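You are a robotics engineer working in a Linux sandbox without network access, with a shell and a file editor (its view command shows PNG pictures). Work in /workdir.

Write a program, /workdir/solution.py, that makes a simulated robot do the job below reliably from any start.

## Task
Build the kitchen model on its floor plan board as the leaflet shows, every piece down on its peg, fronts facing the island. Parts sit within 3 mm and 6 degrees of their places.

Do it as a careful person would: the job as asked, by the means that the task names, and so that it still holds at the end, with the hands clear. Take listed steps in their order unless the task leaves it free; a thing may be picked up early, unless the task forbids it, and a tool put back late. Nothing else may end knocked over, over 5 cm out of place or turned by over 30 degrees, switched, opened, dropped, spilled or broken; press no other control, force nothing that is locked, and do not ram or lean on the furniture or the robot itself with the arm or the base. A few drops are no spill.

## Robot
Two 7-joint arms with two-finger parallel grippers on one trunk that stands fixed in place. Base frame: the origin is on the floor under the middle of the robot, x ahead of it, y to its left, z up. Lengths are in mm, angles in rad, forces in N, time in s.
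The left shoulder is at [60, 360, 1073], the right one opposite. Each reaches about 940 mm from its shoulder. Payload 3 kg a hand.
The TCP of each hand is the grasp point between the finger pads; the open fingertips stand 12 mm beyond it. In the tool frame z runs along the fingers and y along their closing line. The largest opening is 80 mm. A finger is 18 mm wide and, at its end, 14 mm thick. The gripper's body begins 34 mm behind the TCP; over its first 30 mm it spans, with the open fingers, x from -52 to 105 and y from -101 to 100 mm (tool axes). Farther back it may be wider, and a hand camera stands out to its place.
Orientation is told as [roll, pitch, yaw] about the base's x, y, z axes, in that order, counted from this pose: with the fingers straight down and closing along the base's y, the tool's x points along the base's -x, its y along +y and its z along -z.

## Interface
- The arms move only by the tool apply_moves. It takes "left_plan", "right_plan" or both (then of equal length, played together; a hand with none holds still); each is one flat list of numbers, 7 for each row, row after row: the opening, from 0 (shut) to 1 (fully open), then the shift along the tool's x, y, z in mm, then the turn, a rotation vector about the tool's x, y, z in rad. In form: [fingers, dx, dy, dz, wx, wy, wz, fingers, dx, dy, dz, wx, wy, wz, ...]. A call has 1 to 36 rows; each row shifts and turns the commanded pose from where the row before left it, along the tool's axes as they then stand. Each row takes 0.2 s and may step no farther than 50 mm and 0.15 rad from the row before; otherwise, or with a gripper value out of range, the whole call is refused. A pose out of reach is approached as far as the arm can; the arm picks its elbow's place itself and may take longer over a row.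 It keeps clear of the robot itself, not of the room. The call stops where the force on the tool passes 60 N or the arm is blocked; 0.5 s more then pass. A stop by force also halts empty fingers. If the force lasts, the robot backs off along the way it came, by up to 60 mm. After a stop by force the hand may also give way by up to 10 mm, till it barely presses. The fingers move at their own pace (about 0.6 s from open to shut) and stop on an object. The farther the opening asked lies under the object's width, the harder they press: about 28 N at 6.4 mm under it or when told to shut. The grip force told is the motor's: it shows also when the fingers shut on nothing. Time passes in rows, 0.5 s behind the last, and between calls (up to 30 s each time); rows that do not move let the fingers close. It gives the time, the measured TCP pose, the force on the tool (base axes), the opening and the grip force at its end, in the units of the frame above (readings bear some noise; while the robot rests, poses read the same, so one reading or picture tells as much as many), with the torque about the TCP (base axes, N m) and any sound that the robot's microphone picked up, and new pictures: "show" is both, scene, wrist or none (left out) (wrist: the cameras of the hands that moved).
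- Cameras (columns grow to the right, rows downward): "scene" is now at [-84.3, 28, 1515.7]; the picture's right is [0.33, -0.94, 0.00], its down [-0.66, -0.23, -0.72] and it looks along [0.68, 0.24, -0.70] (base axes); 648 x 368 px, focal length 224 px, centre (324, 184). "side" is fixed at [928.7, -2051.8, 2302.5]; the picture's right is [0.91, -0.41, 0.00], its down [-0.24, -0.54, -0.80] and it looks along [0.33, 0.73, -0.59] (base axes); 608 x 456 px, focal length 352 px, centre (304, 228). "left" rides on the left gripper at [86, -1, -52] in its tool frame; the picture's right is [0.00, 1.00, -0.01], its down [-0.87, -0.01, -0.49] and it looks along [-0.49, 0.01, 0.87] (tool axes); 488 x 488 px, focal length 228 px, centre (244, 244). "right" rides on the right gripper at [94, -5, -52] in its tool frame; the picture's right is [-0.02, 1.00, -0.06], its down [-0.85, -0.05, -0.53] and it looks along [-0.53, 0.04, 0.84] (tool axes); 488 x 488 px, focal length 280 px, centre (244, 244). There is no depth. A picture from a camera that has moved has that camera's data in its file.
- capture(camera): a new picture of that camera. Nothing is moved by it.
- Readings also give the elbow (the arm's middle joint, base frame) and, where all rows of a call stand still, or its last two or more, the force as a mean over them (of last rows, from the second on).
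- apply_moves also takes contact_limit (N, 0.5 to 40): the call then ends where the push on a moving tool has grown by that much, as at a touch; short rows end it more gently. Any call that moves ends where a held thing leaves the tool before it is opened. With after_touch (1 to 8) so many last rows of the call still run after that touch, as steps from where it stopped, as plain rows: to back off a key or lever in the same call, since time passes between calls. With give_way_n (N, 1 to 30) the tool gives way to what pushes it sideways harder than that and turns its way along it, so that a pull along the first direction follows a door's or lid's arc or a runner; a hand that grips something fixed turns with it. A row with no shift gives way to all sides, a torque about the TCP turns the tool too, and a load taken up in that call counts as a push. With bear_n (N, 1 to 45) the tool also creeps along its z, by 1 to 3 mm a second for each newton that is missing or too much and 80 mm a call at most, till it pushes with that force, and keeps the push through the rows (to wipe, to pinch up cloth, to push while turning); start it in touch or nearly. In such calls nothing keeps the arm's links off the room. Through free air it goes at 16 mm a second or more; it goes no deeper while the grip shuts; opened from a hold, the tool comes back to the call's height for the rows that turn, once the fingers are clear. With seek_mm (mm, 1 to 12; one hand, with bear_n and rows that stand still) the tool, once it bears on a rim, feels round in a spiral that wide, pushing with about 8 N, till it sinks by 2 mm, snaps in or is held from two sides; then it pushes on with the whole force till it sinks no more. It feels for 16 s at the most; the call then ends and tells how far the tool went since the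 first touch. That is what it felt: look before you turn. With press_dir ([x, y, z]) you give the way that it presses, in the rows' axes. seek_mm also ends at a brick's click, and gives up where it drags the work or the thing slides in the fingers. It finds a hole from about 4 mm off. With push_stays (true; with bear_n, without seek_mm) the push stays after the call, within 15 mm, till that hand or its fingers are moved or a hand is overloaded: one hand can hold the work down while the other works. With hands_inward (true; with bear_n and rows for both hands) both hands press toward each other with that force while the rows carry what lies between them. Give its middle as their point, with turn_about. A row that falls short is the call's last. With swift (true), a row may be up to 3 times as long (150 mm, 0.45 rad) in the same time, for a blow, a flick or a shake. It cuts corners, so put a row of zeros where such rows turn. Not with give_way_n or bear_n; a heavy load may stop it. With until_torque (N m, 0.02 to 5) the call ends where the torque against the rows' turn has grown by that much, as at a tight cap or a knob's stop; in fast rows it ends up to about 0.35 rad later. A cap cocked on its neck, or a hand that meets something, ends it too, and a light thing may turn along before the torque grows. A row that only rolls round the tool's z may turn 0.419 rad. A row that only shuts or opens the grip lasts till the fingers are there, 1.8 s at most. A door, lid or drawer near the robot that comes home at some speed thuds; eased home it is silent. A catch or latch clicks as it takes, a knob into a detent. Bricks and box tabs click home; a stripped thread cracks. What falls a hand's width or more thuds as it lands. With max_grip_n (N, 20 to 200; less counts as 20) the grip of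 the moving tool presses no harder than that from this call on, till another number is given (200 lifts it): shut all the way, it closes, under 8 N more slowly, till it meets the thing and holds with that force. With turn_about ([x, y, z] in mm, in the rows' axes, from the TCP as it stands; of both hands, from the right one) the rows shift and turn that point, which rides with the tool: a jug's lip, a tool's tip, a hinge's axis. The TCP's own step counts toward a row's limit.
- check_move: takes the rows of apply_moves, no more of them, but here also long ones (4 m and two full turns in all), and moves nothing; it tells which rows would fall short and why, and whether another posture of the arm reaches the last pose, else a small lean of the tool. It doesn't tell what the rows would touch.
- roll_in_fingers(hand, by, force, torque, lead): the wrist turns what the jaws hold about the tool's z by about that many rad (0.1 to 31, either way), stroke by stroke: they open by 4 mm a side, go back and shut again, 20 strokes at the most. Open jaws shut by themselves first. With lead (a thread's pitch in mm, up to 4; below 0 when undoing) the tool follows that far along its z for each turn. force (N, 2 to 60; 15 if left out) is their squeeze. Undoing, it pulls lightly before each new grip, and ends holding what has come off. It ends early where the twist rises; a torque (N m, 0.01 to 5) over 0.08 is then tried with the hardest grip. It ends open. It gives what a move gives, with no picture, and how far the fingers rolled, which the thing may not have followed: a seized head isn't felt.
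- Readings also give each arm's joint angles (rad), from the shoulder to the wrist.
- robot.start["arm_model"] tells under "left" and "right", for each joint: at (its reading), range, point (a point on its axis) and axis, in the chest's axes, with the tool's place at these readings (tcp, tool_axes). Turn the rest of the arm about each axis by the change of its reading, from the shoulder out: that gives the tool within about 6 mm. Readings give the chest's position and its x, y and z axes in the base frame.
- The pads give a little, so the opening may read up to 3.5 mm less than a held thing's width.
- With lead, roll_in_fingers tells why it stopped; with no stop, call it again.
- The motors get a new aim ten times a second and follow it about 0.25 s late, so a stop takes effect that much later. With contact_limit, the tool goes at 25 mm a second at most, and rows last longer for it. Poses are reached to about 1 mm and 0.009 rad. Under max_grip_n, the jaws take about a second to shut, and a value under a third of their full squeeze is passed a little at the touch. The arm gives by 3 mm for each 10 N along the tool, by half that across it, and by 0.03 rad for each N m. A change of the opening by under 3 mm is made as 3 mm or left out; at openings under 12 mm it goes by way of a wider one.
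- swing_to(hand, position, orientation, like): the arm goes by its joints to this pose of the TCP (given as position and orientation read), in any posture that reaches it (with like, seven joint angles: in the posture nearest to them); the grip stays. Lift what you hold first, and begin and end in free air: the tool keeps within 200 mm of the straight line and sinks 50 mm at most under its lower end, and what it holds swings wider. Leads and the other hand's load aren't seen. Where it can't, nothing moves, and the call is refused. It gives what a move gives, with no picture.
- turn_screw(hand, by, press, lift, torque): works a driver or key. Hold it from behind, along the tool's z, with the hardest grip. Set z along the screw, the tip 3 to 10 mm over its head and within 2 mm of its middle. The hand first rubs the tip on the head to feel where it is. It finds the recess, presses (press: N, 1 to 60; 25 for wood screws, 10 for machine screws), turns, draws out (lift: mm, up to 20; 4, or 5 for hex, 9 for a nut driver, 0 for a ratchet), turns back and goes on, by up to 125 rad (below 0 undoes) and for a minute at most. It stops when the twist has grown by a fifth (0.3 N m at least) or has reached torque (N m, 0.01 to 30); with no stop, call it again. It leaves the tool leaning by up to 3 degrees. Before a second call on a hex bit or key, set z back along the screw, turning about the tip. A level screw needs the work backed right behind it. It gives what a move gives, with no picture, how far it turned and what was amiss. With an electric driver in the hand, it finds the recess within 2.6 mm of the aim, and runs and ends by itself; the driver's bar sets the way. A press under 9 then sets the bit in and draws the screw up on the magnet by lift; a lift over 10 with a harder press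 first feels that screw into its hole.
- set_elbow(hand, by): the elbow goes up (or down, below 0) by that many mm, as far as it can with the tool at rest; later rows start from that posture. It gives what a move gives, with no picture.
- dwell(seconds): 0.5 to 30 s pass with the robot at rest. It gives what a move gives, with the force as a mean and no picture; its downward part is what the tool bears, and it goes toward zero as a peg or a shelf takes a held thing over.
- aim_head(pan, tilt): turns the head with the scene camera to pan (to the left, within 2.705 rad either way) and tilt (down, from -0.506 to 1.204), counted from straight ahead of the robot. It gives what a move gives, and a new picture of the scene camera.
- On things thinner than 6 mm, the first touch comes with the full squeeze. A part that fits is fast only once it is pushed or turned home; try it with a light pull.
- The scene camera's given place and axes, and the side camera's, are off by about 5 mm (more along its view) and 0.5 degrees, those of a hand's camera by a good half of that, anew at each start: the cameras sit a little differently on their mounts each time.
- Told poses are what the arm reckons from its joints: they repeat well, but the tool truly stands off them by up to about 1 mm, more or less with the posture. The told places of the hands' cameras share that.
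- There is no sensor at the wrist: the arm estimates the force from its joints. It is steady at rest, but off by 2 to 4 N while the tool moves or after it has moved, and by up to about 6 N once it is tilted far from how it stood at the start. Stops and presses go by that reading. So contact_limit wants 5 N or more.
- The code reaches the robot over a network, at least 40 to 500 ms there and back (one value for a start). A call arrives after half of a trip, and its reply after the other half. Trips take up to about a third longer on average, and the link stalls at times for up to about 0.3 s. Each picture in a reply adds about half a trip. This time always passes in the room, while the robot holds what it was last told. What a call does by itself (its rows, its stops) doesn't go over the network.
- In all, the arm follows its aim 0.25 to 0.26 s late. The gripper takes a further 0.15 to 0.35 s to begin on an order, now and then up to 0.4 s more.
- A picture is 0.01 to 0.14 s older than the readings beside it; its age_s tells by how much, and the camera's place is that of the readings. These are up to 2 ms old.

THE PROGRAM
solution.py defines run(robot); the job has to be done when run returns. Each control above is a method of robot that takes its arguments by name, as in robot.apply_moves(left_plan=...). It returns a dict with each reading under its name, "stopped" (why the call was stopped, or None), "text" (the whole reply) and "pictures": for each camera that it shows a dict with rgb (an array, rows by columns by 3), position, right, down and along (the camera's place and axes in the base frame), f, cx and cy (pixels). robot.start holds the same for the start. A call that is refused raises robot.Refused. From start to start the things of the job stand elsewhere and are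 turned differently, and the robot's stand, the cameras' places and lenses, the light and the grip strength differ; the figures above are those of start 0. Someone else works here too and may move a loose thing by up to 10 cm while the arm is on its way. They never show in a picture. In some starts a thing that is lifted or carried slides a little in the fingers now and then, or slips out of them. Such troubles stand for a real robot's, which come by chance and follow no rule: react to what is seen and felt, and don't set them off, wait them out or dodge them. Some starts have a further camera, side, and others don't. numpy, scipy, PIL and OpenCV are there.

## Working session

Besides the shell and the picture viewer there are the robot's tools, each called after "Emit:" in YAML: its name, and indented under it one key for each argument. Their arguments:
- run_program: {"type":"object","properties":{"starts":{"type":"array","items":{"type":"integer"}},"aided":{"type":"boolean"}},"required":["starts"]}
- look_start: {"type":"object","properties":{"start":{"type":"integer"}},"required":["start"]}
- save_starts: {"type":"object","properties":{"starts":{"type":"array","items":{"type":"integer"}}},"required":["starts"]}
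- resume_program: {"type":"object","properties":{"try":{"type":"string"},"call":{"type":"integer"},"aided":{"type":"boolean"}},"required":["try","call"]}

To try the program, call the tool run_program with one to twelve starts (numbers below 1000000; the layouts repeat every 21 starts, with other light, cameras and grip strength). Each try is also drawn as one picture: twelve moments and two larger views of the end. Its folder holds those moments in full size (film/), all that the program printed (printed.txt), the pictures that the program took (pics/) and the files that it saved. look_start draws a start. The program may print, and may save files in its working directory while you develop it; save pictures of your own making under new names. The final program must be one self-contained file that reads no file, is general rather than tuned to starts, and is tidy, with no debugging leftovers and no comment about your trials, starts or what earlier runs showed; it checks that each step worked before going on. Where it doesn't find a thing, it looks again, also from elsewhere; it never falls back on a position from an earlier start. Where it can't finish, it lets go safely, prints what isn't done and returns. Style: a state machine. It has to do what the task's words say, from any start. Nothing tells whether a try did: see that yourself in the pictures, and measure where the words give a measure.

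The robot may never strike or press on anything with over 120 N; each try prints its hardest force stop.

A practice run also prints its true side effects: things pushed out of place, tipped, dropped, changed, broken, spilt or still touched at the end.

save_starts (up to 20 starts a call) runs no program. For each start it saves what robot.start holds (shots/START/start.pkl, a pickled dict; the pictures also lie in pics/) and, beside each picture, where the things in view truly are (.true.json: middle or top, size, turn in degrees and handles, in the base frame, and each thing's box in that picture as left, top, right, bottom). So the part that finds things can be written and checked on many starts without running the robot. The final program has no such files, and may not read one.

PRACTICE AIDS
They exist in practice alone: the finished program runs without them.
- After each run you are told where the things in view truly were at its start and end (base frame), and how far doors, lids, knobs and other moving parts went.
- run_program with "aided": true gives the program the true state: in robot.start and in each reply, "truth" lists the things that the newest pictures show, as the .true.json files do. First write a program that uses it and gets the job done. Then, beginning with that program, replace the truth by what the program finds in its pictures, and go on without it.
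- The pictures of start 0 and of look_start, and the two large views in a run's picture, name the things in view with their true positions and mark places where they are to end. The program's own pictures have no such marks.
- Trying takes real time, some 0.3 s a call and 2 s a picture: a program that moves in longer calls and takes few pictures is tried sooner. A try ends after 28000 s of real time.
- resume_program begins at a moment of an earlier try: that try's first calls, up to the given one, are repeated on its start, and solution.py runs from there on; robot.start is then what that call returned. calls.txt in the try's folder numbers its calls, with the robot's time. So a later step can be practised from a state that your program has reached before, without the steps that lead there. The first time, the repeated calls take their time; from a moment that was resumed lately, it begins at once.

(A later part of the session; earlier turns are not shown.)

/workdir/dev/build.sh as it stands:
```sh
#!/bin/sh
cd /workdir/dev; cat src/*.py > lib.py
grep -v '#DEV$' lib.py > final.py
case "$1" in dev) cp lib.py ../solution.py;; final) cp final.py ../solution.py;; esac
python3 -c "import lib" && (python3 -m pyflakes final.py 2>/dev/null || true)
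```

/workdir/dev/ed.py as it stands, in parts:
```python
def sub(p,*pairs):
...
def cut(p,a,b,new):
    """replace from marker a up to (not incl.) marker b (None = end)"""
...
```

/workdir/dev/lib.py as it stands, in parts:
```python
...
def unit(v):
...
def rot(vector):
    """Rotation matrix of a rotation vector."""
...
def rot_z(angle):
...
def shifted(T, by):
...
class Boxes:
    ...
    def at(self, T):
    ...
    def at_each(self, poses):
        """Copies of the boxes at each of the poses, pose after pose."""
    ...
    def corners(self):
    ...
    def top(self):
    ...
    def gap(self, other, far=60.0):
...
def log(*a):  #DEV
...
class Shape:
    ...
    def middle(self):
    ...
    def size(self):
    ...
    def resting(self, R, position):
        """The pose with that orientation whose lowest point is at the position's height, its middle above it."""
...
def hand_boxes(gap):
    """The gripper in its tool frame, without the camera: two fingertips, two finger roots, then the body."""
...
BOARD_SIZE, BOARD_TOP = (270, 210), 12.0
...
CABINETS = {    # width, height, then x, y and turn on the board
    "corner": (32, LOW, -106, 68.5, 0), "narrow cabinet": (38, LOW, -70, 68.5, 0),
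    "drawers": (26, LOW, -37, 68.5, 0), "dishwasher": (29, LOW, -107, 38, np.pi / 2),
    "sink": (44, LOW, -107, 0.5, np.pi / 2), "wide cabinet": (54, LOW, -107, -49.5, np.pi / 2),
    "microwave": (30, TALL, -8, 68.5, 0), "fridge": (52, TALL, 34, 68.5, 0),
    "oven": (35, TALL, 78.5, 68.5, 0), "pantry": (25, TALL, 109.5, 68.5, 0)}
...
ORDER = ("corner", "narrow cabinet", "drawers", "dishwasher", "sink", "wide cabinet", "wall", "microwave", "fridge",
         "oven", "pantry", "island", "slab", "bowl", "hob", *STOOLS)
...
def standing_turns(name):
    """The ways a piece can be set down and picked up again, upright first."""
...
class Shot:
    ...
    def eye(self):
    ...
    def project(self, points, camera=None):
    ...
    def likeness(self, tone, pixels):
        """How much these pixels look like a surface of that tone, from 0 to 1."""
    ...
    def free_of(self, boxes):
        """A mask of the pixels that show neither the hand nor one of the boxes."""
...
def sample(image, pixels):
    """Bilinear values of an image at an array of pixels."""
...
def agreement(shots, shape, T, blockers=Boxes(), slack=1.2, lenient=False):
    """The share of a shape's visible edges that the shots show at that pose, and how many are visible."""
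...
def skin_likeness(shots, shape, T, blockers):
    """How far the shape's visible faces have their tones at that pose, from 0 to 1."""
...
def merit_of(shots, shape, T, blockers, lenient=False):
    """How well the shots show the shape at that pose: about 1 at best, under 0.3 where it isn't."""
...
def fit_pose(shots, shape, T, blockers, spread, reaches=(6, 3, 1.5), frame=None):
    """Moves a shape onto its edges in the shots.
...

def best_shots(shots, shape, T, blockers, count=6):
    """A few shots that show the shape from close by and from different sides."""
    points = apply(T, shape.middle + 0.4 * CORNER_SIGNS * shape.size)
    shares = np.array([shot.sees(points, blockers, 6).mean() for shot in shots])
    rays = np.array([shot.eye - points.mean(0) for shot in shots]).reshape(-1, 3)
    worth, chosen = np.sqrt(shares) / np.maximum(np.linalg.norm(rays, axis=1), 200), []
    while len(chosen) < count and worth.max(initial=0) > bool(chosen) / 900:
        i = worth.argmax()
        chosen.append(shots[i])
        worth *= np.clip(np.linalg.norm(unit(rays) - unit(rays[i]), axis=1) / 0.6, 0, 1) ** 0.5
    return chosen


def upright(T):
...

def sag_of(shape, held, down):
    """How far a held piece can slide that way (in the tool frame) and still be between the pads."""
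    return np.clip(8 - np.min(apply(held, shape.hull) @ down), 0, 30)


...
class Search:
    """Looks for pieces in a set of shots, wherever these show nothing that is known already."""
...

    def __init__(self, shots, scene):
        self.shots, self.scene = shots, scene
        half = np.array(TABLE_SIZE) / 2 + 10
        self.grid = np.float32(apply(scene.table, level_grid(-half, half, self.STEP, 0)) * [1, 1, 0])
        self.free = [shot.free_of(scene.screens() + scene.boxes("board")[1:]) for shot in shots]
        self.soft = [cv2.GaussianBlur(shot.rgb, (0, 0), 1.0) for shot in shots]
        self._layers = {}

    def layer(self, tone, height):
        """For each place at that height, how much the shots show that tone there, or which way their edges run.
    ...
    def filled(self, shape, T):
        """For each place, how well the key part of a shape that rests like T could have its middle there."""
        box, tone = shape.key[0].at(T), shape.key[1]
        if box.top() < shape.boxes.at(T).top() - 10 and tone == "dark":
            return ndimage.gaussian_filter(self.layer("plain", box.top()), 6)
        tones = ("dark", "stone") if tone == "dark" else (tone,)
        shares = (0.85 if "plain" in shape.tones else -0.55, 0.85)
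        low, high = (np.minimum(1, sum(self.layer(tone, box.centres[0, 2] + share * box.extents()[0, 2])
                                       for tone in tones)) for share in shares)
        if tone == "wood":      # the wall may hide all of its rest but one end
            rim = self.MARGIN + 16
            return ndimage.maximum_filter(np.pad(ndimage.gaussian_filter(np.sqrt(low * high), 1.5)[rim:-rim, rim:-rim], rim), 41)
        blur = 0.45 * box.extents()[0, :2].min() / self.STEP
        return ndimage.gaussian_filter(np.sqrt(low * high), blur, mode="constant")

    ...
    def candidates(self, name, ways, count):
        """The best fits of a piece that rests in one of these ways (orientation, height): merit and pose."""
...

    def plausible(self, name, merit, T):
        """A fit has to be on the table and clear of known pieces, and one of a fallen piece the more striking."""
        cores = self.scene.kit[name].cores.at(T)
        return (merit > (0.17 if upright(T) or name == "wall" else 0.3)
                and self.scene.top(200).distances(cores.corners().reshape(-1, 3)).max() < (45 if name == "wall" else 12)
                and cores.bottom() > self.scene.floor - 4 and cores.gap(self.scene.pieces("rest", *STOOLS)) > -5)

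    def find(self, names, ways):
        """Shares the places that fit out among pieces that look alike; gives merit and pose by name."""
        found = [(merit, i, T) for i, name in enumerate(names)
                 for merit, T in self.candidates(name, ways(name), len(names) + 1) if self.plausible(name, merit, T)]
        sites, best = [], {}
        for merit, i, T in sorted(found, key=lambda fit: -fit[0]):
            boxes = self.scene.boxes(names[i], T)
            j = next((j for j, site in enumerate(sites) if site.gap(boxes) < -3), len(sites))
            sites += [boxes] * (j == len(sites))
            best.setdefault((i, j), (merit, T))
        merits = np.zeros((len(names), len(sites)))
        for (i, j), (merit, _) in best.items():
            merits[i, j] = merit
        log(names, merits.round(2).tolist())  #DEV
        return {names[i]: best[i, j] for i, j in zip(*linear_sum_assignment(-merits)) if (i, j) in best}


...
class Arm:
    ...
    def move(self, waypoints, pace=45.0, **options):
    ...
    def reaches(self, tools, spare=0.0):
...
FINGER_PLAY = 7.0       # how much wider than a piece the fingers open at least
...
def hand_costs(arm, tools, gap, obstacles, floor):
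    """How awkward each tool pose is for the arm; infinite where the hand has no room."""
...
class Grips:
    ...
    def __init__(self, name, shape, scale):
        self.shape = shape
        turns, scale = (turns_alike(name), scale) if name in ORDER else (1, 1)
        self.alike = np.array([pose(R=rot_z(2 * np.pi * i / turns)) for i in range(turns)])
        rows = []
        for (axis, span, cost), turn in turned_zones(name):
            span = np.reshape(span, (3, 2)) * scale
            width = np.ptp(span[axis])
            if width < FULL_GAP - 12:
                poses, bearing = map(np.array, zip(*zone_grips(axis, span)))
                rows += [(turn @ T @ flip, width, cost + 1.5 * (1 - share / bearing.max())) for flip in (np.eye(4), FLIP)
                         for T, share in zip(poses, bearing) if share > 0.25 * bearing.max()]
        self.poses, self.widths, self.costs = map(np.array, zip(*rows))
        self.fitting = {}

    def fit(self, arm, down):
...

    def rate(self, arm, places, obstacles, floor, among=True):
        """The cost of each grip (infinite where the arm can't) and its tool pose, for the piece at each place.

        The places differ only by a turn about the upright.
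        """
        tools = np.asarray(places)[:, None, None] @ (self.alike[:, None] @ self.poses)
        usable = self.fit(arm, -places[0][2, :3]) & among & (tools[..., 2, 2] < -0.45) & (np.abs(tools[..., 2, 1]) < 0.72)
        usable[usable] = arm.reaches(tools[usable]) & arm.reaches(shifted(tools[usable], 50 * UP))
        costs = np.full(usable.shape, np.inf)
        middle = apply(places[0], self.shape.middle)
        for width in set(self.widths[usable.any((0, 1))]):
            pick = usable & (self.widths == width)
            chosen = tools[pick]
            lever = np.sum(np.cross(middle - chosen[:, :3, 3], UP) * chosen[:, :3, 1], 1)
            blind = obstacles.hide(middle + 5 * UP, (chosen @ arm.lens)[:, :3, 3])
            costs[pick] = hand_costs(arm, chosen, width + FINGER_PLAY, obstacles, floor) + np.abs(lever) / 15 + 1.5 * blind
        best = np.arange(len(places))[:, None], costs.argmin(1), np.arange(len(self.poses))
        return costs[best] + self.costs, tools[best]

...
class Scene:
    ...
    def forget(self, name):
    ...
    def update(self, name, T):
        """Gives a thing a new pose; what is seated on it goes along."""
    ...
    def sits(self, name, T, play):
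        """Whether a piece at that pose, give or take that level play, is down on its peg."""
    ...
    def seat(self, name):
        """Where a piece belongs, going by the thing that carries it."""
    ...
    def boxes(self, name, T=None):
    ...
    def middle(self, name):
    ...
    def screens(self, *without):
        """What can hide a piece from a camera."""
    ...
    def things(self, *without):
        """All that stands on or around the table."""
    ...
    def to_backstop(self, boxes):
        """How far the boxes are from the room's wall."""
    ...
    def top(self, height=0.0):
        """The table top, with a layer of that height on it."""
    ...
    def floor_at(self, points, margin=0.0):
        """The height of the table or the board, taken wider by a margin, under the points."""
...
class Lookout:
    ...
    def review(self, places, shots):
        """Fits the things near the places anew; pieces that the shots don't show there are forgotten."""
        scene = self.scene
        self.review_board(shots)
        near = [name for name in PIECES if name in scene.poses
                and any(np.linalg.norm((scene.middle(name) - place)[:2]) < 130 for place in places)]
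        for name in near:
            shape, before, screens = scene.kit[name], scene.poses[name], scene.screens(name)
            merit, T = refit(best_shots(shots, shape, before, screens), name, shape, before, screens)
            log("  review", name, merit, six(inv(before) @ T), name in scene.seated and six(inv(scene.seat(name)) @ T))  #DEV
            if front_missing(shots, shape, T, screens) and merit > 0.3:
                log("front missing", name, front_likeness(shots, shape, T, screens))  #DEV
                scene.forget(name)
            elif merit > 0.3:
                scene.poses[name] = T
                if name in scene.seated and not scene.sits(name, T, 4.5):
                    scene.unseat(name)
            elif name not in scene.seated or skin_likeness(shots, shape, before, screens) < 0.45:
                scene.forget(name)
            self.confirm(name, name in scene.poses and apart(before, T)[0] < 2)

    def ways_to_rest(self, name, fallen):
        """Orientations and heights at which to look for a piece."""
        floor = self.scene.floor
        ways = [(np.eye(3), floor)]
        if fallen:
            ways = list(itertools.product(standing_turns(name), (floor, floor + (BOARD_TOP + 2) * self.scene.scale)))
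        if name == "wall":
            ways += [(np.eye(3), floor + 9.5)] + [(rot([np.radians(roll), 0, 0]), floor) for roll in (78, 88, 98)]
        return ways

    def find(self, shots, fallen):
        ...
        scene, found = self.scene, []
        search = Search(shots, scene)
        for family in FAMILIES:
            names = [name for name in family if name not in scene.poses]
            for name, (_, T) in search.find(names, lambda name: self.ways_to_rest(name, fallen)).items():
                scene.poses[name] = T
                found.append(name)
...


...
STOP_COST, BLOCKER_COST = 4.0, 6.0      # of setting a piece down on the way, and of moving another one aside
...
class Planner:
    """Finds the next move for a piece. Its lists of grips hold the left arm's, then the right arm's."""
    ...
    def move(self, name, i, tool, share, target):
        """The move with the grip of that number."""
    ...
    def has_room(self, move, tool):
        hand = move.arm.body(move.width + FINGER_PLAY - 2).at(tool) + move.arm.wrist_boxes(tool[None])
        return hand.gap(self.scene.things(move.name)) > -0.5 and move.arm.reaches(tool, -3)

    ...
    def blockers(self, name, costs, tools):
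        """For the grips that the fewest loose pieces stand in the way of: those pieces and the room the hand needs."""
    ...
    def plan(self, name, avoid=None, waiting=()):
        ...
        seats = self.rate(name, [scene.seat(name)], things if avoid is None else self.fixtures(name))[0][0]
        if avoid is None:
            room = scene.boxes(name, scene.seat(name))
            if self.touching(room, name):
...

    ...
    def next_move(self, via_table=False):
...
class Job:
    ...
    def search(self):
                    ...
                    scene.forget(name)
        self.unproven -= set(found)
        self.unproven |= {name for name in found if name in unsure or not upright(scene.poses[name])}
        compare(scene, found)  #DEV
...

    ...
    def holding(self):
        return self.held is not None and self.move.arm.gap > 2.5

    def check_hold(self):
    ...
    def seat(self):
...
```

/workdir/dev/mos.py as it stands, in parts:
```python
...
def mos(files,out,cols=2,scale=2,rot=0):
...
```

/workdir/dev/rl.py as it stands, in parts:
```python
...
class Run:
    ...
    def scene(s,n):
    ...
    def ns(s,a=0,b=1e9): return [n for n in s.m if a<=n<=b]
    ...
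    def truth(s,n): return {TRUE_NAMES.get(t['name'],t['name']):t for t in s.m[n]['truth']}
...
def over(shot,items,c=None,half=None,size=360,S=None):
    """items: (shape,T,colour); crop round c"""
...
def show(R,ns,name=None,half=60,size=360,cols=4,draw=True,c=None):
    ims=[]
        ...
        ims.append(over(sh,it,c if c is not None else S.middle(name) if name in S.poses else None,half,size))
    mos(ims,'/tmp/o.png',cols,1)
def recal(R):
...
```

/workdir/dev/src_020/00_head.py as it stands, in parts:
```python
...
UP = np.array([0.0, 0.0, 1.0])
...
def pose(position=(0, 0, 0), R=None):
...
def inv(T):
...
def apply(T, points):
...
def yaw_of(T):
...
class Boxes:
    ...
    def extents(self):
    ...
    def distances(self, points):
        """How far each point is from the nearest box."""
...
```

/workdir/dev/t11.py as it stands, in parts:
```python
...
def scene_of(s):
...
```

```bash
cd /workdir/dev; cat ed.py; grep -n "^def \|^class \|    def \|^[A-Z_]* = " src/00_head.py | cut -d: -f2 | tr -d '\n' | sed 's/  */ /g'; echo; python3 - <<'E'
from ed import *
sub('35_hunt','''def sag_of(shape, held, down):''','''def key_tones(shape):
    return ("dark", "stone") if shape.key[1] == "dark" else (shape.key[1],)


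def silhouette_poses(shots, shape, point, blockers, count=3):
    """Poses near a point, any way up, at which the shape's key part best covers the patches of its tones."""
    chance, pivot = np.random.default_rng(0), shape.key[0].centres[0]
    rims = shape.samples[(shape.key[0].distances(shape.samples[:, 0]) < 4.5) & shape.samples[:, 3].any(1)]
    rims = rims[chance.permutation(len(rims))[:48]]
    points = np.concatenate([rims[:, 0] - pivot + reach * (rims[:, 2] + rims[:, 3]) for reach in (-2, 2)])
    patches = []
    for shot in shots:
        pixels = np.mgrid[:shot.rgb.shape[1], :shot.rgb.shape[0]].T
        patch = np.max([shot.likeness(tone.replace("stone", "near stone"), pixels) for tone in key_tones(shape)], 0)
        patches.append(cv2.GaussianBlur(np.where(shot.free_of(blockers), patch, np.float32(0.5)), (0, 0), 1.0))
    turns, middles = Rotation.random(4000, chance), point + chance.normal(0, 0.12 * shape.size.max(), (4000, 3))
    for step in (0.3, 0.25, 0.2, 0.15, 0.1, 0.07, 0.05, 0):
        world = points @ turns.inv().as_matrix() + middles[:, None]
        scores = sum(sample(patch, shot.project(world)) for shot, patch in zip(shots, patches)) @ np.repeat([1.4, -1], len(rims))
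        best = np.argsort(-scores)[:40] if len(scores) == 4000 else scores.reshape(40, -1).argmax(1) + 40 * np.arange(40)
        best = np.repeat(best[np.argsort(-scores[best])], 40)
        jolts = chance.normal(0, step, (len(best), 6)) * np.resize(np.linspace(0, 1, 40), len(best))[:, None]
        turns, middles = Rotation.from_rotvec(jolts[:, :3]) * turns[best], middles[best] + 20 * jolts[:, 3:]
    return [pose(middles[i], turns[i].as_matrix()) @ pose(-pivot) for i in range(0, 40 * count, 40)]


def tumbled(shots, shape, point, blockers):
    """The best fit of a shape that lies near a point, any way up: merit and pose."""
    shots = best_shots(shots, shape, pose(point - shape.key[0].centres[0]), blockers, 7)
    sides, fits = shape.key[0].extents()[0], [(0.0, pose(point))]
    pivot = pose(shape.middle if np.linalg.norm(shape.middle - shape.key[0].centres) < 4 else shape.key[0].centres[0])
    for T, R in itertools.product(silhouette_poses(shots, shape, point, blockers) if shots else (), CUBE_TURNS):
        if np.all(np.abs(R) @ sides < 1.3 * sides):
            fit = fit_pose(shots, shape, T @ pivot @ pose(R=R) @ inv(pivot), blockers, [4, 4, 4, 0.2, 0.2, 0.2], (6, 4, 2.5, 1.5))
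            fits.append((merit_of(shots, shape, fit, blockers), fit))
    return max(fits, key=lambda fit: fit[0])


def sag_of(shape, held, down):''',
'''def best_shots(shots''','''CUBE_TURNS = Rotation.create_group("O").as_matrix()


def best_shots(shots''',
'''        tones = ("dark", "stone") if tone == "dark" else (tone,)
''','',
'''                                       for tone in tones)) for share in shares)''','''                                       for tone in key_tones(shape))) for share in shares)''',
'''    def plausible(self''','''    def lumps(self, shape, count):
        """Points round which the shots show the tones of the shape's key part, at any height."""
        heights, radius = self.scene.floor + np.arange(3, 90, 6), np.median(shape.key[0].extents())
        volume = np.array([np.minimum(1, sum(self.layer(tone, z) for tone in key_tones(shape))) ** 4 for z in heights])
        volume = volume[:, self.MARGIN:-self.MARGIN, self.MARGIN:-self.MARGIN]
        volume = ndimage.gaussian_filter(volume, 0.5 * radius / np.array([6, self.STEP, self.STEP]), mode="constant")
        points, least = self.grid + np.float32(heights[:, None, None, None] * UP), 0.3 * volume.max()
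        for _ in range(count):
            i = np.unravel_index(volume.argmax(), volume.shape)
            log("  lump", points[i], volume[i])  #DEV
            if volume[i] > least:
                yield points[i]
            volume[np.linalg.norm(points - points[i], axis=3) < 2 * radius] = 0

    def plausible(self''')
E
sh build.sh; cat > t33.py <<'E'
from rl import *
import time
CASES=[('020_start43',189,['narrow cabinet']),('014_start1',211,['narrow cabinet']),('020_start47',586,['fridge']),('020_start49',269,['corner','narrow cabinet']),('020_start50',158,['corner']),('020_start48',227,['drawers'])]
for run,n,names in CASES:
    R=Run(run);ns=R.ns(n)[:7 if 'start50' not in run else 6];S=R.scene(ns[-1]);shots=[R.shot(k) for k in ns]
    for k in names: S.forget(k)
    tr={}
    for k in ns: tr.update(R.truth(k))
    se=Search(shots,S)
    for k in names:
        print(run,k,tr[k]['centre'],tr[k]['tilt'],tr[k]['yaw']);t=time.time()
        for p in se.lumps(S.kit[k],len(names)+1):
            m,T=tumbled(shots,S.kit[k],p,S.screens())
            print('    ',round(m,2),(apply(T,S.kit[k].middle)-tr[k]['centre']).round(1),round(np.degrees(np.arccos(T[2,2]))),round(np.degrees(yaw_of(T))),round(time.time()-t,1),se.plausible(k,m,T))
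E
python3 t33.py
```

```text
def sub(p,*pairs):
    p='/workdir/dev/src/'+p.replace('.py','')+'.py';s=open(p).read()
    for a,b in zip(pairs[::2],pairs[1::2]):
        assert s.count(a)==1,(p,s.count(a),a)
        s=s.replace(a,b)
    open(p,'w').write(s)
def cut(p,a,b,new):
    """replace from marker a up to (not incl.) marker b (None = end)"""
    p='/workdir/dev/src/'+p.replace('.py','')+'.py';s=open(p).read();assert s.count(a)==1,(p,s.count(a),a)
    i=s.index(a);j=len(s) if b is None else s.index(b,i+1)
    open(p,'w').write(s[:i]+new+s[j:])
HANDS = ("left", "right")UP = np.array([0.0, 0.0, 1.0])QUARTERS = np.array([[1.0, 0, 0], [0, 1, 0], [-1, 0, 0], [0, -1, 0]])FINGERS_DOWN = np.diag([-1.0, 1.0, -1.0])def unit(v)def rot(vector)def rot_z(angle)def rotvec(R)def pose(position=(0, 0, 0), R=None)def inv(T)def apply(T, points)def shifted(T, by)def nudged(T, step, pivot=None)def yaw_of(T)def wrap(angle)def apart(A, B)def between(A, B, share)def nearest_on(path, T)def ramp(value, none, full)CORNER_SIGNS = np.array(list(itertools.product((-1.0, 1.0), repeat=3)))class Boxes def __init__(self, centres=(), axes=(), halves=()) def spanning(*spans) def union(sets) def __len__(self) def __add__(self, other) def __getitem__(self, which) def at(self, T) def scaled(self, factor) def at_each(self, poses) def grown(self, by) def corners(self) def extents(self) def top(self) def bottom(self) def hide(self, eye, points) def distances(self, points) def gaps(self, other, far=60.0) def gap(self, other, far=60.0)
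020_start43 narrow cabinet [628.0, -178.0, 770.0] 90 98.0
  lump [ 626.51 -176.15  775.5 ] 0.952
     0.88 [-0.4 -0.6 -0.5] 90 98 3.7 True
  lump [398.55 122.33 811.5 ] 0.883
     0.25 [-216.6  294.2   27.9] 58 158 4.4 False
014_start1 narrow cabinet [665.0, -208.0, 778.0] 90 110.0
  lump [ 664.7  -212.74  781.41] 0.924
     0.24 [-3.3  1.1 -4.7] 91 163 2.8 False
  lump [815.26 322.66 763.41] 0.811
     0.4 [146.7 531.6 -24.3] 160 78 3.7 False
020_start47 fridge [630.0, 217.0, 755.0] 87 -164.0
  lump [632.97 207.83 764.8 ] 0.936
     0.46 [ 0.8 -0.4 -0.2] 94 -166 2.1 True
  lump [620.37 260.3  758.8 ] 0.869
     0.56 [ 1.  -0.1 -3.3] 92 -165 3.0 True
020_start49 corner [534.0, 237.0, 781.0] 15 15.0
  lump [541.37 243.71 787.6 ] 0.993
     0.2 [2.  2.2 6.2] 106 -167 2.6 False
  lump [565.83 264.37 787.6 ] 0.988
     0.16 [42.2 27.3  4.6] 136 -158 4.0 False
  lump [1072.99  377.9   817.6 ] 0.947
     0.12 [536.9 135.8  40.6] 26 179 4.4 False
020_start49 narrow cabinet [571.0, 261.0, 785.0] 29 18.0
  lump [541.37 243.71 787.6 ] 0.979
     0.39 [-37.2 -23.1  -7.7] 19 -76 2.6 True
  lump [570.76 267.   787.6 ] 0.972
     0.35 [ 1.8 -0.9  5.5] 43 -161 5.1 True
  lump [1070.49  377.84  817.6 ] 0.894
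     0.38 [484.5 130.1  56.5] 85 118 5.9 True
020_start50 corner [579.0, 232.0, 781.0] 15 14.0
  lump [581.06 231.84 779.09] 0.963
     0.15 [-2.3 -2.5  0.8] 96 -41 2.1 False
  lump [582.36 254.44 755.09] 0.76
     0.21 [ -6.   22.2 -13.4] 84 110 3.3 False
020_start48 drawers [438.0, 587.0, 745.0] 90 27.0
  lump [435.81 583.95 752.14] 0.977
     0.89 [ 0.1  1.  -1.1] 89 84 2.1 False
  lump [440.29 573.71 782.14] 0.782
     0.87 [ 0.3  0.9 -1.3] 89 7 3.1 False
```

```bash
cd /workdir/dev; cat > t34.py <<'E'
from rl import *
ims=[]
for run,n,names in [('014_start1',211,['narrow cabinet']),('020_start50',158,['corner'])]:
    R=Run(run);ns=R.ns(n)[:7 if 'start50' not in run else 6];S=R.scene(ns[-1]);shots=[R.shot(k) for k in ns]
    for k in names: S.forget(k)
    se=Search(shots,S);sh=S.kit[names[0]];p=next(se.lumps(sh,1))
    bs=best_shots(shots,sh,pose(p-sh.key[0].centres[0]),S.screens(),7)
    Ts=silhouette_poses(bs,sh,p,S.screens())
    bs=(bs*2)[:6]
    ims+=[over(s,[(sh,Ts[0],(0,255,0))],p,50,200) for s in bs]
    for s in bs:
        pixels=np.mgrid[:488,:488].T
        patch=np.where(s.free_of(S.screens()),np.maximum(s.likeness('dark',pixels),s.likeness('near stone',pixels)),.5)
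        c=copy.copy(s);c.rgb=np.uint8(patch*255)[...,None].repeat(3,2);ims.append(over(c,[],p,50,200))
mos(ims,'/tmp/o.png',6,1)
E
python3 t34.py
```

```text
  lump [ 664.7  -212.74  781.41] 0.924
  lump [581.06 231.84 779.09] 0.963
```

View /tmp/o.png

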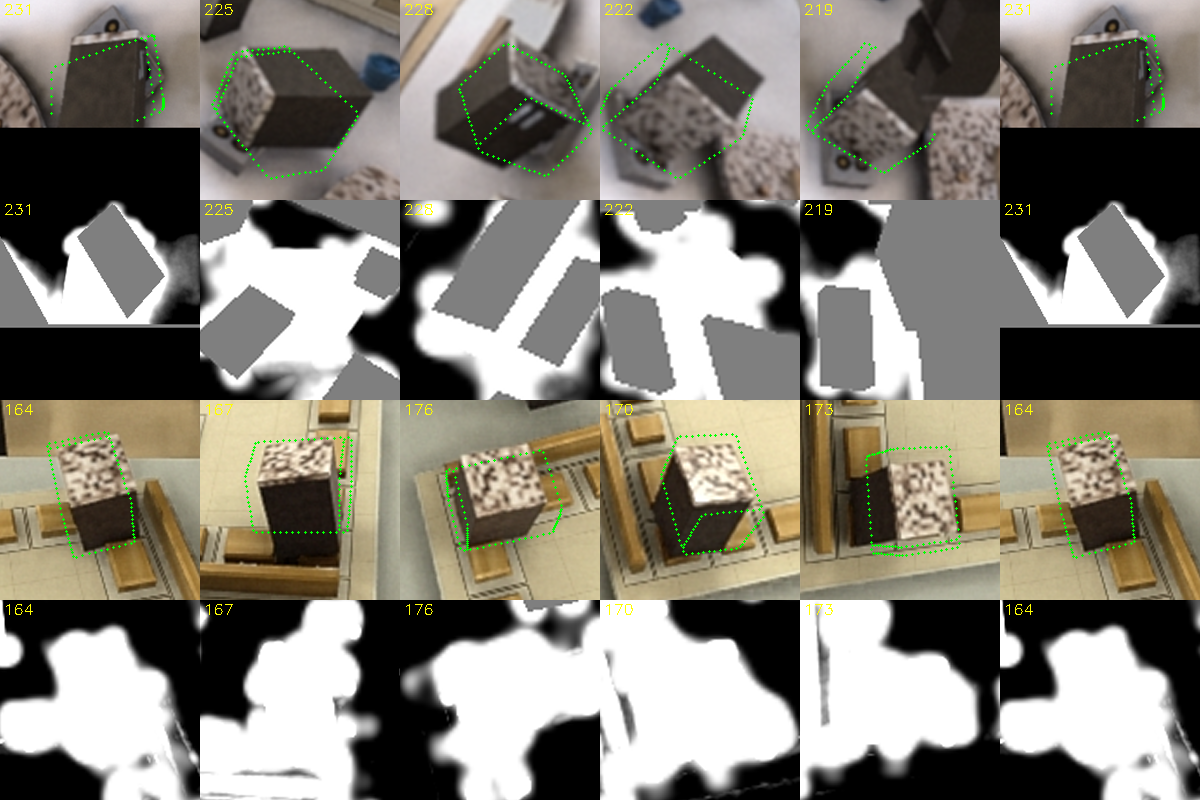

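```bash
cd /workdir/dev; python3 - <<'E'
from ed import *
cut('35_hunt','def silhouette_poses','def sag_of','''class Gauge:
    """Tells roughly, for many poses near a point at once, how well a shot shows a shape there."""

    def __init__(self, shot, shape, point, blockers):
        self.shot, pixels = shot, np.mgrid[:shot.rgb.shape[1], :shot.rgb.shape[0]].T
        self.free = shot.free_of(blockers[(blockers.centres - point) @ unit(shot.eye - point) > 10])
        dy, dx = np.gradient(np.log(cv2.GaussianBlur(np.float32(shot.rgb), (0, 0), 0.8) + 20), axis=(0, 1))
        edges = np.sum((dx + 1j * dy) ** 2, 2) / (np.sum(dx * dx + dy * dy, 2) + 0.08 ** 2)
        self.edges = cv2.GaussianBlur(np.float32(np.dstack([edges.real, edges.imag])), (0, 0), 1.5)
        self.rims = shape.samples[np.linspace(0, len(shape.samples) - 1, 70).astype(int)]
        spots = np.linspace(0, len(shape.skin) - 1, 40).astype(int)
        self.skin, self.tones = shape.skin[spots], shape.skin_tones[spots]
        self.patches = {tone: shot.likeness(tone, pixels) * (1 - (tone == "dark") * shot.likeness("wood", pixels))
                        for tone in set(self.tones)}

    def sums(self, poses):
        """For each pose: how much of the outline and of the faces is borne out, and how much of them is in view."""
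        turns, origins = poses[:, :3, :3].transpose(0, 2, 1), poses[:, None, :3, 3]
        eyes = np.einsum("pij,pj->pi", turns, self.shot.eye - origins[:, 0])
        rim, ahead, spots = (self.shot.project(points @ turns + origins)
                             for points in (self.rims[:, 0], self.rims[:, 0] + self.rims[:, 1], self.skin[:, 0]))
        first, second, shown = (eyes @ rows[:, i].T > np.sum(rows[:, 0] * rows[:, i], 1)
                                for rows, i in ((self.rims, 2), (self.rims, 3), (self.skin, 1)))
        edges = -(sample(self.edges, rim) @ [1, 1j] * (unit(ahead - rim) @ [1, -1j]) ** 2).real
        tones = sum(sample(patch, spots) * (self.tones == tone) for tone, patch in self.patches.items())
        outline, shown = (first != second) * sample(self.free, rim), shown * sample(self.free, spots)
        return np.array([[np.sum(edges * outline, 1), np.sum(tones * shown, 1)], [outline.sum(1), shown.sum(1)]])


def rough_poses(shots, shape, point, blockers, tries=5000, kept=48):
    """The poses near a point, any way up, that suit the shots best. The better of many tries are shaken into place."""
    chance, pivot = np.random.default_rng(0), pose(shape.key[0].centres[0])
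    gauges = [Gauge(shot, shape, point, blockers) for shot in shots]
    poses = np.tile(pose(point), (tries, 1, 1))
    poses[:, :3, :3] = Rotation.random(tries, chance).as_matrix()
    poses[:, :3, 3] += chance.normal(0, 0.11 * shape.size.max(), (tries, 3))
    for step in (0.3, 0.3, 0.2, 0.2, 0.1, 0.1, 0):
        scores, amounts = sum(gauge.sums(poses @ inv(pivot)) for gauge in gauges)
        scores = np.sum(scores / (amounts + 10), 0)
        best = np.argsort(-scores)[:kept] if len(poses) == tries else scores.reshape(kept, -1).argmax(1) + 24 * np.arange(kept)
        poses = np.repeat(poses[best[np.argsort(-scores[best])]], 24, 0)
        jolts = chance.normal(0, step, (len(poses), 6)) * np.resize(np.linspace(0, 1, 24), len(poses))[:, None]
        poses[:, :3, :3] = Rotation.from_rotvec(jolts[:, :3]).as_matrix() @ poses[:, :3, :3]
        poses[:, :3, 3] += 18 * jolts[:, 3:]
    return poses[::24] @ inv(pivot)


def tumbled(shots, shape, point, blockers):
    """The best fit of a shape that lies near a point, any way up: merit and pose."""
    shots = best_shots(shots, shape, pose(point - shape.key[0].centres[0]), blockers, 7)
    if len(shots) < 3:
        return 0.0, pose(point)

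    def best_of(guesses):
        fits = [fit_pose(shots, shape, guess, blockers, [4, 4, 4, 0.2, 0.2, 0.2], (5, 3, 2, 1.5)) for guess in guesses]
        return max(((merit_of(shots, shape, fit, blockers), fit) for fit in fits), key=lambda fit: fit[0])

    T, sides = best_of(rough_poses(shots, shape, point, blockers)[:8])[1], shape.key[0].extents()[0]
    pivot = pose(shape.middle if np.linalg.norm(shape.middle - shape.key[0].centres) < 4 else shape.key[0].centres[0])
    return best_of(T @ pivot @ pose(R=R) @ inv(pivot) for R in CUBE_TURNS if np.all(np.abs(R) @ sides < 1.35 * sides))


''')
E
sh build.sh; python3 t33.py
```

```text
020_start43 narrow cabinet [628.0, -178.0, 770.0] 90 98.0
  lump [ 626.51 -176.15  775.5 ] 0.952
     0.88 [-0.4 -0.7 -0.5] 90 98 3.3 True
  lump [398.55 122.33 811.5 ] 0.883
     0.0 [-229.5  300.3   65.9] 0 0 3.4 False
014_start1 narrow cabinet [665.0, -208.0, 778.0] 90 110.0
  lump [ 664.7  -212.74  781.41] 0.924
     0.82 [-0.2 -0.5  0.2] 89 -179 2.5 True
  lump [815.26 322.66 763.41] 0.811
     0.0 [150.3 530.7   9.9] 0 0 2.5 False
020_start47 fridge [630.0, 217.0, 755.0] 87 -164.0
  lump [632.97 207.83 764.8 ] 0.936
     0.68 [ 0.2  0.2 -0.7] 88 -164 2.7 True
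  lump [620.37 260.3  758.8 ] 0.869
     0.41 [-4.6 17.3 -4.1] 93 -164 4.0 False
020_start49 corner [534.0, 237.0, 781.0] 15 15.0
  lump [541.37 243.71 787.6 ] 0.993
     0.72 [ 0.1  1.2 -0.7] 15 -165 3.2 True
  lump [565.83 264.37 787.6 ] 0.988
     0.61 [39.4 25.8  3.5] 28 18 5.3 True
  lump [1072.99  377.9   817.6 ] 0.947
     0.0 [539.  140.9  59.1] 0 0 5.3 False
020_start49 narrow cabinet [571.0, 261.0, 785.0] 29 18.0
  lump [541.37 243.71 787.6 ] 0.979
     0.52 [-37.7 -19.   -4.5] 14 -75 2.1 True
  lump [570.76 267.   787.6 ] 0.972
     0.89 [-0.3  0.8 -0.4] 28 18 4.1 True
  lump [1070.49  377.84  817.6 ] 0.894
     0.0 [499.5 116.8  55.1] 0 0 4.1 False
020_start50 corner [579.0, 232.0, 781.0] 15 14.0
  lump [581.06 231.84 779.09] 0.963
     0.79 [ 0.   0.1 -0.8] 15 -166 2.4 True
  lump [582.36 254.44 755.09] 0.76
     0.79 [ 0.1  0.1 -0.9] 15 -166 4.0 True
020_start48 drawers [438.0, 587.0, 745.0] 90 27.0
  lump [435.81 583.95 752.14] 0.977
     0.9 [ 0.1  1.  -1. ] 89 83 2.3 False
  lump [440.29 573.71 782.14] 0.782
     0.5 [-1.5 -4.7  6.8] 170 -44 3.3 False
```

```bash
cd /workdir/dev; python3 - <<'E'
from ed import *
sub('35_hunt',
'''        return (merit > (0.17 if upright(T) or name == "wall" else 0.3)
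                and self.scene.top(200).distances(cores.corners().reshape(-1, 3)).max() < (45 if name == "wall" else 12)''',
'''        overhang = self.scene.top(200).distances(cores.corners().reshape(-1, 3)).max()
        return (merit > (0.17 if upright(T) or name == "wall" else 0.3)
                and overhang < (55 if name == "wall" or merit > 0.55 else 12)''',
'''    def find(self, names, ways):
        """Shares the places that fit out among pieces that look alike; gives merit and pose by name."""
        found = [(merit, i, T) for i, name in enumerate(names)
                 for merit, T in self.candidates(name, ways(name), len(names) + 1) if self.plausible(name, merit, T)]
''','''    def ways_to_rest(self, name):
        """Orientations and heights at which to look for a piece."""
        floor = self.scene.floor
        ways = [(np.eye(3), floor)]
        if self.fallen:
            ways = list(itertools.product(standing_turns(name), (floor, floor + (BOARD_TOP + 2) * self.scene.scale)))
        if name == "wall":
            ways += [(np.eye(3), floor + 9.5)] + [(rot([np.radians(roll), 0, 0]), floor) for roll in (78, 88, 98)]
        return ways

    def fits(self, name, count):
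        """The plausible fits of a piece: merit and pose. A fallen one may lean on anything."""
        shape, fits = self.scene.kit[name], self.candidates(name, self.ways_to_rest(name), count)
        if self.fallen and name in ORDER:
            fits += [fit for point in self.lumps(shape, count)
                     for fit in [tumbled(self.shots, shape, point, self.scene.screens())] if fit[0] > 0.4]
        return [fit for fit in fits if self.plausible(name, *fit)]

    def find(self, names):
        """Shares the places that fit out among pieces that look alike; gives merit and pose by name."""
        found = [(merit, i, T) for i, name in enumerate(names) for merit, T in self.fits(name, len(names) + 1)]
''',
'''    def __init__(self, shots, scene):
        self.shots, self.scene = shots, scene''','''    def __init__(self, shots, scene, fallen):
        self.shots, self.scene, self.fallen = shots, scene, fallen''')
cut('62_lookout','    def ways_to_rest','    def find(','')
sub('62_lookout','Search(shots, scene)','Search(shots, scene, fallen)','search.find(names, lambda name: self.ways_to_rest(name, fallen))','search.find(names)')
E
cat t11.py; cat par.sh; grep -h "^  review " ../runs/0{13,14,16,20}*/log.txt | grep -v "board\|False" | sed 's/  */ /g' | awk '{for(i=2;i<=NF;i++) if($i ~ /^[0-9]\.[0-9]+$/){print $2,$i;break}}' | sort -k2 -n | head -40 | tr '\n' ';'
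```

```text
from ds import *
def scene_of(s):
    d=load(s);B,sc,m=pickle.load(open(f'/workdir/data/cal{s}.pkl','rb'))
    S=Scene(TT[s],B,sc);S.poses=pickle.load(open(f'/workdir/data/poses{s}.pkl','rb'));S.leaflet=pickle.load(open(f'/workdir/data/leaf{s}.pkl','rb'))
    for n,T in true_poses(d['truth'].values(),sc).items():
        if n in ORDER[:-2] or n=='rest': T[2,3]=S.floor;S.poses[n]=T
    arms=[Arm(Rb(d),h) for h in HANDS]
    for a in arms:
        q=np.array([0,-0.87,0,2.13,0,1.89,0.]);a.joints=a.track(q,a.sweep(a.chain(q)[0],a.home),Boxes())[-1];a.aim=a.tool=a.home
    return S,arms
N=collections.Counter()
def fake(a):
    def follow(ws,*k,**kw):
        for w in ws:
            for t in a.sweep(a.aim,w):
                q=a.solve(a.joints,t)
                if q is None: N['limit']+=1
                else: a.joints=q
            a.aim=a.tool=w
        return True
    def tp(q): N['swings']+=int(np.ceil(np.abs(q-a.joints).max()/.4-.15));a.joints=q
    a.follow=follow;a.take_posture=tp;a.confirms=lambda w:True
if __name__=='__main__':
  LOG[0]=open('/tmp/t11_%s.log'%sys.argv[1],'w')
  for s in [int(x) for x in sys.argv[1:]]:
    S,arms=scene_of(s);P=Planner(S,arms);L=Lookout(S,arms);L.shoot=lambda a:0;out=[];t=time.time();log('=====',s);N.clear();WHY.clear()
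    for a in arms: fake(a)
    v=L.visit
    def visit(*a): ok=v(*a);N['visit',ok]+=1;return ok
    L.visit=visit;L.look_over()
    for k in range(45):
        if len(S.seated)==17: break
        n=ORDER[len(S.seated)]
        m=P.next_move()
        out+=['x']*len(P.setbacks);P.setbacks=[]
        if not m: out.append(n.upper()+'!!');S.poses[n]=S.seat(n);S.seated.append(n);continue
        a=m.arm
        try:
            L.make_way_for(a);a.travel(P.way_in(m));a.follow(m.tools)
            if m.action is State.SHOVE:
                T=S.poses['wall'];S.poses['wall']=S.berth(S.middle('wall')+S.to_backstop(S.boxes('wall'))*S.table[:3,1],T[:3,2]);m=P.scoop(S.poses['wall'],np.sign(m.tool[2,1]))[0];a.follow(m.tools)
            if m.grip is not None:
                h=inv(m.grip);a.follow([P.lift(m,h,a.aim)])
                if m.turn is None: a.follow([shifted(a.aim,-50*S.table[:3,1])]);m.target=P.refuge(m,h)
                a.travel(P.way_over(m,h,True));a.follow([P.goal(m,h)])
        except Trouble as e: out.append('[%s]'%e)
        a.follow([a.within_reach(shifted(a.aim,max(0,S.rise_to_clear(a.body(80).at(a.aim)))*UP))])
        if m.grip is None:
            w=m.way[-1];p=apply(w,S.kit['wall'].middle)*[1,1,0]+S.floor*UP
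            S.poses['wall']=S.berth(p,w[:3,2]);out.append('SLIDE');continue
        tl=len(m.stroke)>1
        if m.target is None: S.poses[n]=S.seat(n);S.seated.append(n);out+=[n[:4]+'~']*int(tl)
        else: S.poses[m.name]=m.target;out.append(m.name[:4]+'~'*int(tl)+('' if m.name==n else '<'+n[:3]))
    print(s,k,round(time.time()-t),' '.join(out),dict(N),{int(k):v for k,v in WHY.items()},flush=True)
#!/bin/sh
export OMP_NUM_THREADS=1 OPENBLAS_NUM_THREADS=1
(timeout 570 python3 $1 1 2 3 4 5 6 7 8 9 10 > /tmp/a.txt 2>&1 &  timeout 570 python3 $1 12 13 14 15 16 17 18 19 20 21 > /tmp/b.txt 2>&1; wait); cat /tmp/a.txt /tmp/b.txt | grep -v '^  File "/nix' | cut -c1-${2:-400}
corner 0.108;corner 0.21;corner 0.236;corner 0.256;corner 0.293;corner 0.494;slab 0.5;corner 0.513;corner 0.521;corner 0.522;bowl 0.525;corner 0.528;corner 0.53;bowl 0.541;corner 0.546;corner 0.549;corner 0.551;corner 0.552;right 0.555;corner 0.564;corner 0.569;corner 0.57;narrow 0.57;corner 0.575;corner 0.582;corner 0.587;corner 0.587;corner 0.59;bowl 0.596;left 0.596;corner 0.599;narrow 0.599;corner 0.601;hob 0.603;fridge 0.606;corner 0.617;corner 0.618;corner 0.619;sink 0.622;corner 0.629;
```

```bash
cd /workdir/dev; grep -h "^  review " ../runs/0{13,14,16,17,19,20}*/log.txt | grep "False" | sed 's/  */ /g' | awk '{for(i=2;i<=NF;i++) if($i ~ /^[0-9]\.[0-9]+$/){print $2,$i;break}}' | sort -k2 -n | awk '$2>0.2' | head -30 | tr '\n' ';'; echo
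python3 - <<'E'
from ed import *
sub('62_lookout',
'''            elif merit > 0.3:
                scene.poses[name] = T''','''            elif merit > 0.4:
                scene.poses[name] = T''',
'''            elif name not in scene.seated or skin_likeness(shots, shape, before, screens) < 0.45:''',
'''            elif name not in scene.seated or agreement(shots, shape, before, screens, lenient=True)[1] > 50:''')
sub('70_job','''        self.unproven -= set(found)
''','''        for name in ORDER:
            if name in found and name not in unsure and scene.sits(name, scene.poses[name], 2.8):
                scene.seated.append(name)
        self.unproven -= set(found)
''',
'''        return self.held is not None and self.move.arm.gap > 2.5
''','''        return self.held is not None and self.move.arm.gap > 2.5 and "left the tool" not in str(self.move.arm.stopped)
''')
sub('50_grips','''            costs[pick] = hand_costs(arm, chosen, width + FINGER_PLAY, obstacles, floor) + np.abs(lever) / 15 + 1.5 * blind
''','''            costs[pick] = (hand_costs(arm, chosen, width + FINGER_PLAY, obstacles, floor) + np.abs(lever) / 15 + 1.5 * blind
                           + np.where(self.pinches(chosen, width, obstacles, 2.5), np.inf, 0))
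''',
'''    def rate(self, arm''','''    def pinches(self, tools, width, obstacles, margin):
        """At which tool poses the shut pads would reach the neighbours in a row of cabinets."""
        gaps = hand_boxes(width - 4)[:2].at_each(tools).gaps(obstacles, 4.0).min(1, initial=4.0)
        return self.in_row & (gaps.reshape(-1, 2).min(1) < margin)

    def rate(self, arm''',
'''        self.shape = shape
''','''        self.shape, self.in_row = shape, name in CABINETS
''',
'''        self.fitting = {}
''','''        self.by_corners = np.abs(self.poses[:, :3, 1]).max(1) < 0.99
        self.fitting = {}
''')
sub('65_plan','''        return hand.gap(self.scene.things(move.name)) > -0.5 and move.arm.reaches(tool, -3)''',
'''        things = self.scene.things(move.name)
        return (hand.gap(things) > -0.5 and move.arm.reaches(tool, -3)
                and not self.grips[move.name].pinches(tool[None], move.width, things, 0.5)[0])''',
'''        if avoid is None:
            room =''','''        seats += 3 * STOP_COST * np.tile(self.grips[name].by_corners, 2)
        if avoid is None:
            room =''')
E
sh build.sh; cat > t35.py <<'E'
"""random fallen pieces: can the planner get them to their pegs?"""
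from t11 import *
def case(i):
    rng=np.random.default_rng(i);s=[k for k in range(1,22) if k!=11][i%20];S,arms=scene_of(s)
    k=rng.integers(17);name=ORDER[k]
    for n in ORDER[:k]: S.poses[n]=S.seat(n);S.seated.append(n)
    sh=S.kit[name];turns=standing_turns(name)+([rot([np.radians(78),0,0])] if name=='wall' else [])
    for _ in range(999):
        u=rng.uniform(0,.4);p=S.middle(name)*(1-u)+u*S.seat(name)[:3,3]+rng.normal(0,55,3);p[2]=S.floor_at(p)
        q=apply(inv(S.table),p)
        if abs(q[0])>298 or abs(q[1])>476: continue
        T=sh.resting(rot_z(rng.uniform(0,7))@turns[rng.integers(len(turns))],p)
        for dz in (0,5.6*S.scale) if p[2]>S.floor+1 else (0,):
            T=shifted(T,dz*UP);b=sh.boxes.at(T)
            if b.gap(S.screens(name)+S.boxes('board'))>-.01 and S.to_backstop(b)>0: S.poses[name]=T;return s,S,arms,name,q
def solve(S,arms,name):
    P=Planner(S,arms);out=[]
    for k in range(8):
        m=P.next_move()
        if not m: return out+['FAIL']
        if m.grip is None: return out+['slide']
        if m.target is None: return out+['ok']
        out.append(m.name[:4]+'~'*(len(m.stroke)>1));S.poses[m.name]=m.target
    return out+['LOOP']
if __name__=='__main__':
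    LOG[0]=open('/dev/null','w');t0=time.time();C=collections.Counter()
    for i in eval(sys.argv[1]):
        if time.time()-t0>520: break
        s,S,arms,name,q=case(i);T=S.poses[name];wall=S.to_backstop(S.boxes(name));near=min((S.boxes(name).gap(S.boxes(n)),n) for n in S.poses if n!=name);t=time.time()
        try: out=solve(S,arms,name)
        except Exception as e: out=['CRASH '+repr(e)]
        C[out[-1]]+=1
        if out[-1] not in('ok','slide') or len(sys.argv)>2: print(i,'L',s,name,T[:3,3].round(),'tbl',q[:2].round(),'up',T[2,:3].round(),'wall',round(wall),'near',round(near[0]),near[1],out,round(time.time()-t),flush=True)
    print(i,dict(C))
E
cat > p3.sh <<'E'
export OMP_NUM_THREADS=1 OPENBLAS_NUM_THREADS=1
(timeout 575 python3 $1 "$2" $4 > /tmp/a.txt 2>&1 &  timeout 575 python3 $1 "$3" $4 > /tmp/b.txt 2>&1; wait); cat /tmp/a.txt /tmp/b.txt | sed 's/  */ /g' | cut -c1-220
E
sh p3.sh t35.py "range(0,400)" "range(400,800)"
```

```text
rest 0.216;rest 0.237;wall 0.245;wall 0.266;wall 0.269;wall 0.309;wall 0.317;wall 0.32;wall 0.322;pantry 0.323;wall 0.324;wall 0.329;rest 0.339;wall 0.341;wall 0.342;wall 0.343;wall 0.346;rest 0.35;wall 0.35;wall 0.351;wall 0.355;wall 0.355;wall 0.357;wall 0.359;rest 0.362;wall 0.363;wall 0.364;wall 0.365;wall 0.366;wall 0.368;
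7 L 8 right stool [660. -14. 750.] tbl [-163. -250.] up [0. 1. 0.] wall 737 near 60 board ['FAIL'] 7
10 L 12 bowl [ 342. -148. 755.] tbl [-236. -226.] up [ 0. 0. -1.] wall 721 near 60 board ['FAIL'] 1
12 L 14 pantry [878. 208. 746.] tbl [126. 72.] up [0. 1. 0.] wall 419 near 49 board ['FAIL'] 3
13 L 15 left stool [462. 493. 777.] tbl [-36. 253.] up [ 0. 0. -1.] wall 241 near 33 rest ['FAIL'] 12
15 L 17 left stool [484. 228. 765.] tbl [-146. 191.] up [ 0. 0. -1.] wall 304 near 60 board ['FAIL'] 10
17 L 19 slab [ 731. -157. 763.] tbl [ -72. -260.] up [ 0. 0. -1.] wall 725 near 22 bowl ['FAIL'] 2
19 L 21 pantry [729. 671. 752.] tbl [-60. 408.] up [ 0. -1. 0.] wall 46 near 60 board ['FAIL'] 1
22 L 3 bowl [ 682. -237. 743.] tbl [ -88. -342.] up [0. 1. 0.] wall 838 near 44 hob ['FAIL'] 8
39 L 21 right stool [635. 44. 747.] tbl [-230. -164.] up [0. 1. 0.] wall 653 near 45 board ['FAIL'] 11
50 L 12 bowl [ 441. -172. 755.] tbl [-140. -260.] up [ 0. 0. -1.] wall 757 near 60 board ['FAIL'] 2
55 L 17 right stool [520. 360. 765.] tbl [-116. 324.] up [ 0. 0. -1.] wall 170 near 60 board ['FAIL'] 13
59 L 21 bowl [896. -83. 744.] tbl [ 34. -314.] up [0. 1. 0.] wall 811 near 7 hob ['FAIL'] 1
62 L 3 microwave [975. 245. 751.] tbl [111. 150.] up [1. 0. 0.] wall 329 near 11 board ['FAIL'] 4
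64 {'ok': 51, 'FAIL': 13}
401 L 2 microwave [602. 495. 747.] tbl [-141. 240.] up [-1. 0. 0.] wall 219 near 17 pantry ['FAIL'] 7
412 L 14 hob [ 644. -289. 739.] tbl [-143. -439.] up [ 0. 0. -1.] wall 926 near 60 board ['FAIL'] 5
414 L 16 right stool [580. 69. 766.] tbl [-152. -87.] up [0. 1. 0.] wall 576 near 0 board ['FAIL'] 10
419 L 21 bowl [ 887. -222. 744.] tbl [ 2. -440.] up [0. 1. 0.] wall 938 near 60 board ['FAIL'] 1
427 L 8 right stool [704. 30. 750.] tbl [-108. -171.] up [0. 1. 0.] wall 658 near 19 board ['FAIL'] 8
432 L 14 slab [ 738. -211. 746.] tbl [ -52. -357.] up [ 0. 0. -1.] wall 823 near 30 bowl ['FAIL'] 2
436 L 18 bowl [776. -16. 748.] tbl [ 75. -152.] up [0. 0. 1.] wall 648 near 51 board ['FAIL'] 1
438 L 20 left stool [475. 201. 797.] tbl [-144. 89.] up [ 0. 0. -1.] wall 409 near 0 board ['FAIL'] 12
442 L 3 oven [989. 225. 735.] tbl [181. 145.] up [0. 0. 1.] wall 339 near 60 board ['FAIL'] 5
449 L 10 hob [512. 12. 765.] tbl [-140. -95.] up [ 0. 0. -1.] wall 578 near 0 board ['FAIL'] 6
452 L 14 pantry [928. 310. 743.] tbl [115. 115.] up [1. 0. 0.] wall 337 near 3 rest ['FAIL'] 3
461 L 2 right stool [464. 462. 769.] tbl [-250. 264.] up [ 0. 0. -1.] wall 235 near 60 board ['FAIL'] 12
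463 L 4 slab [ 532. -145. 752.] tbl [ -30. -270.] up [ 0. 0. -1.] wall 734 near 10 bowl ['FAIL'] 2
470 {'ok': 57, 'FAIL': 13}
```

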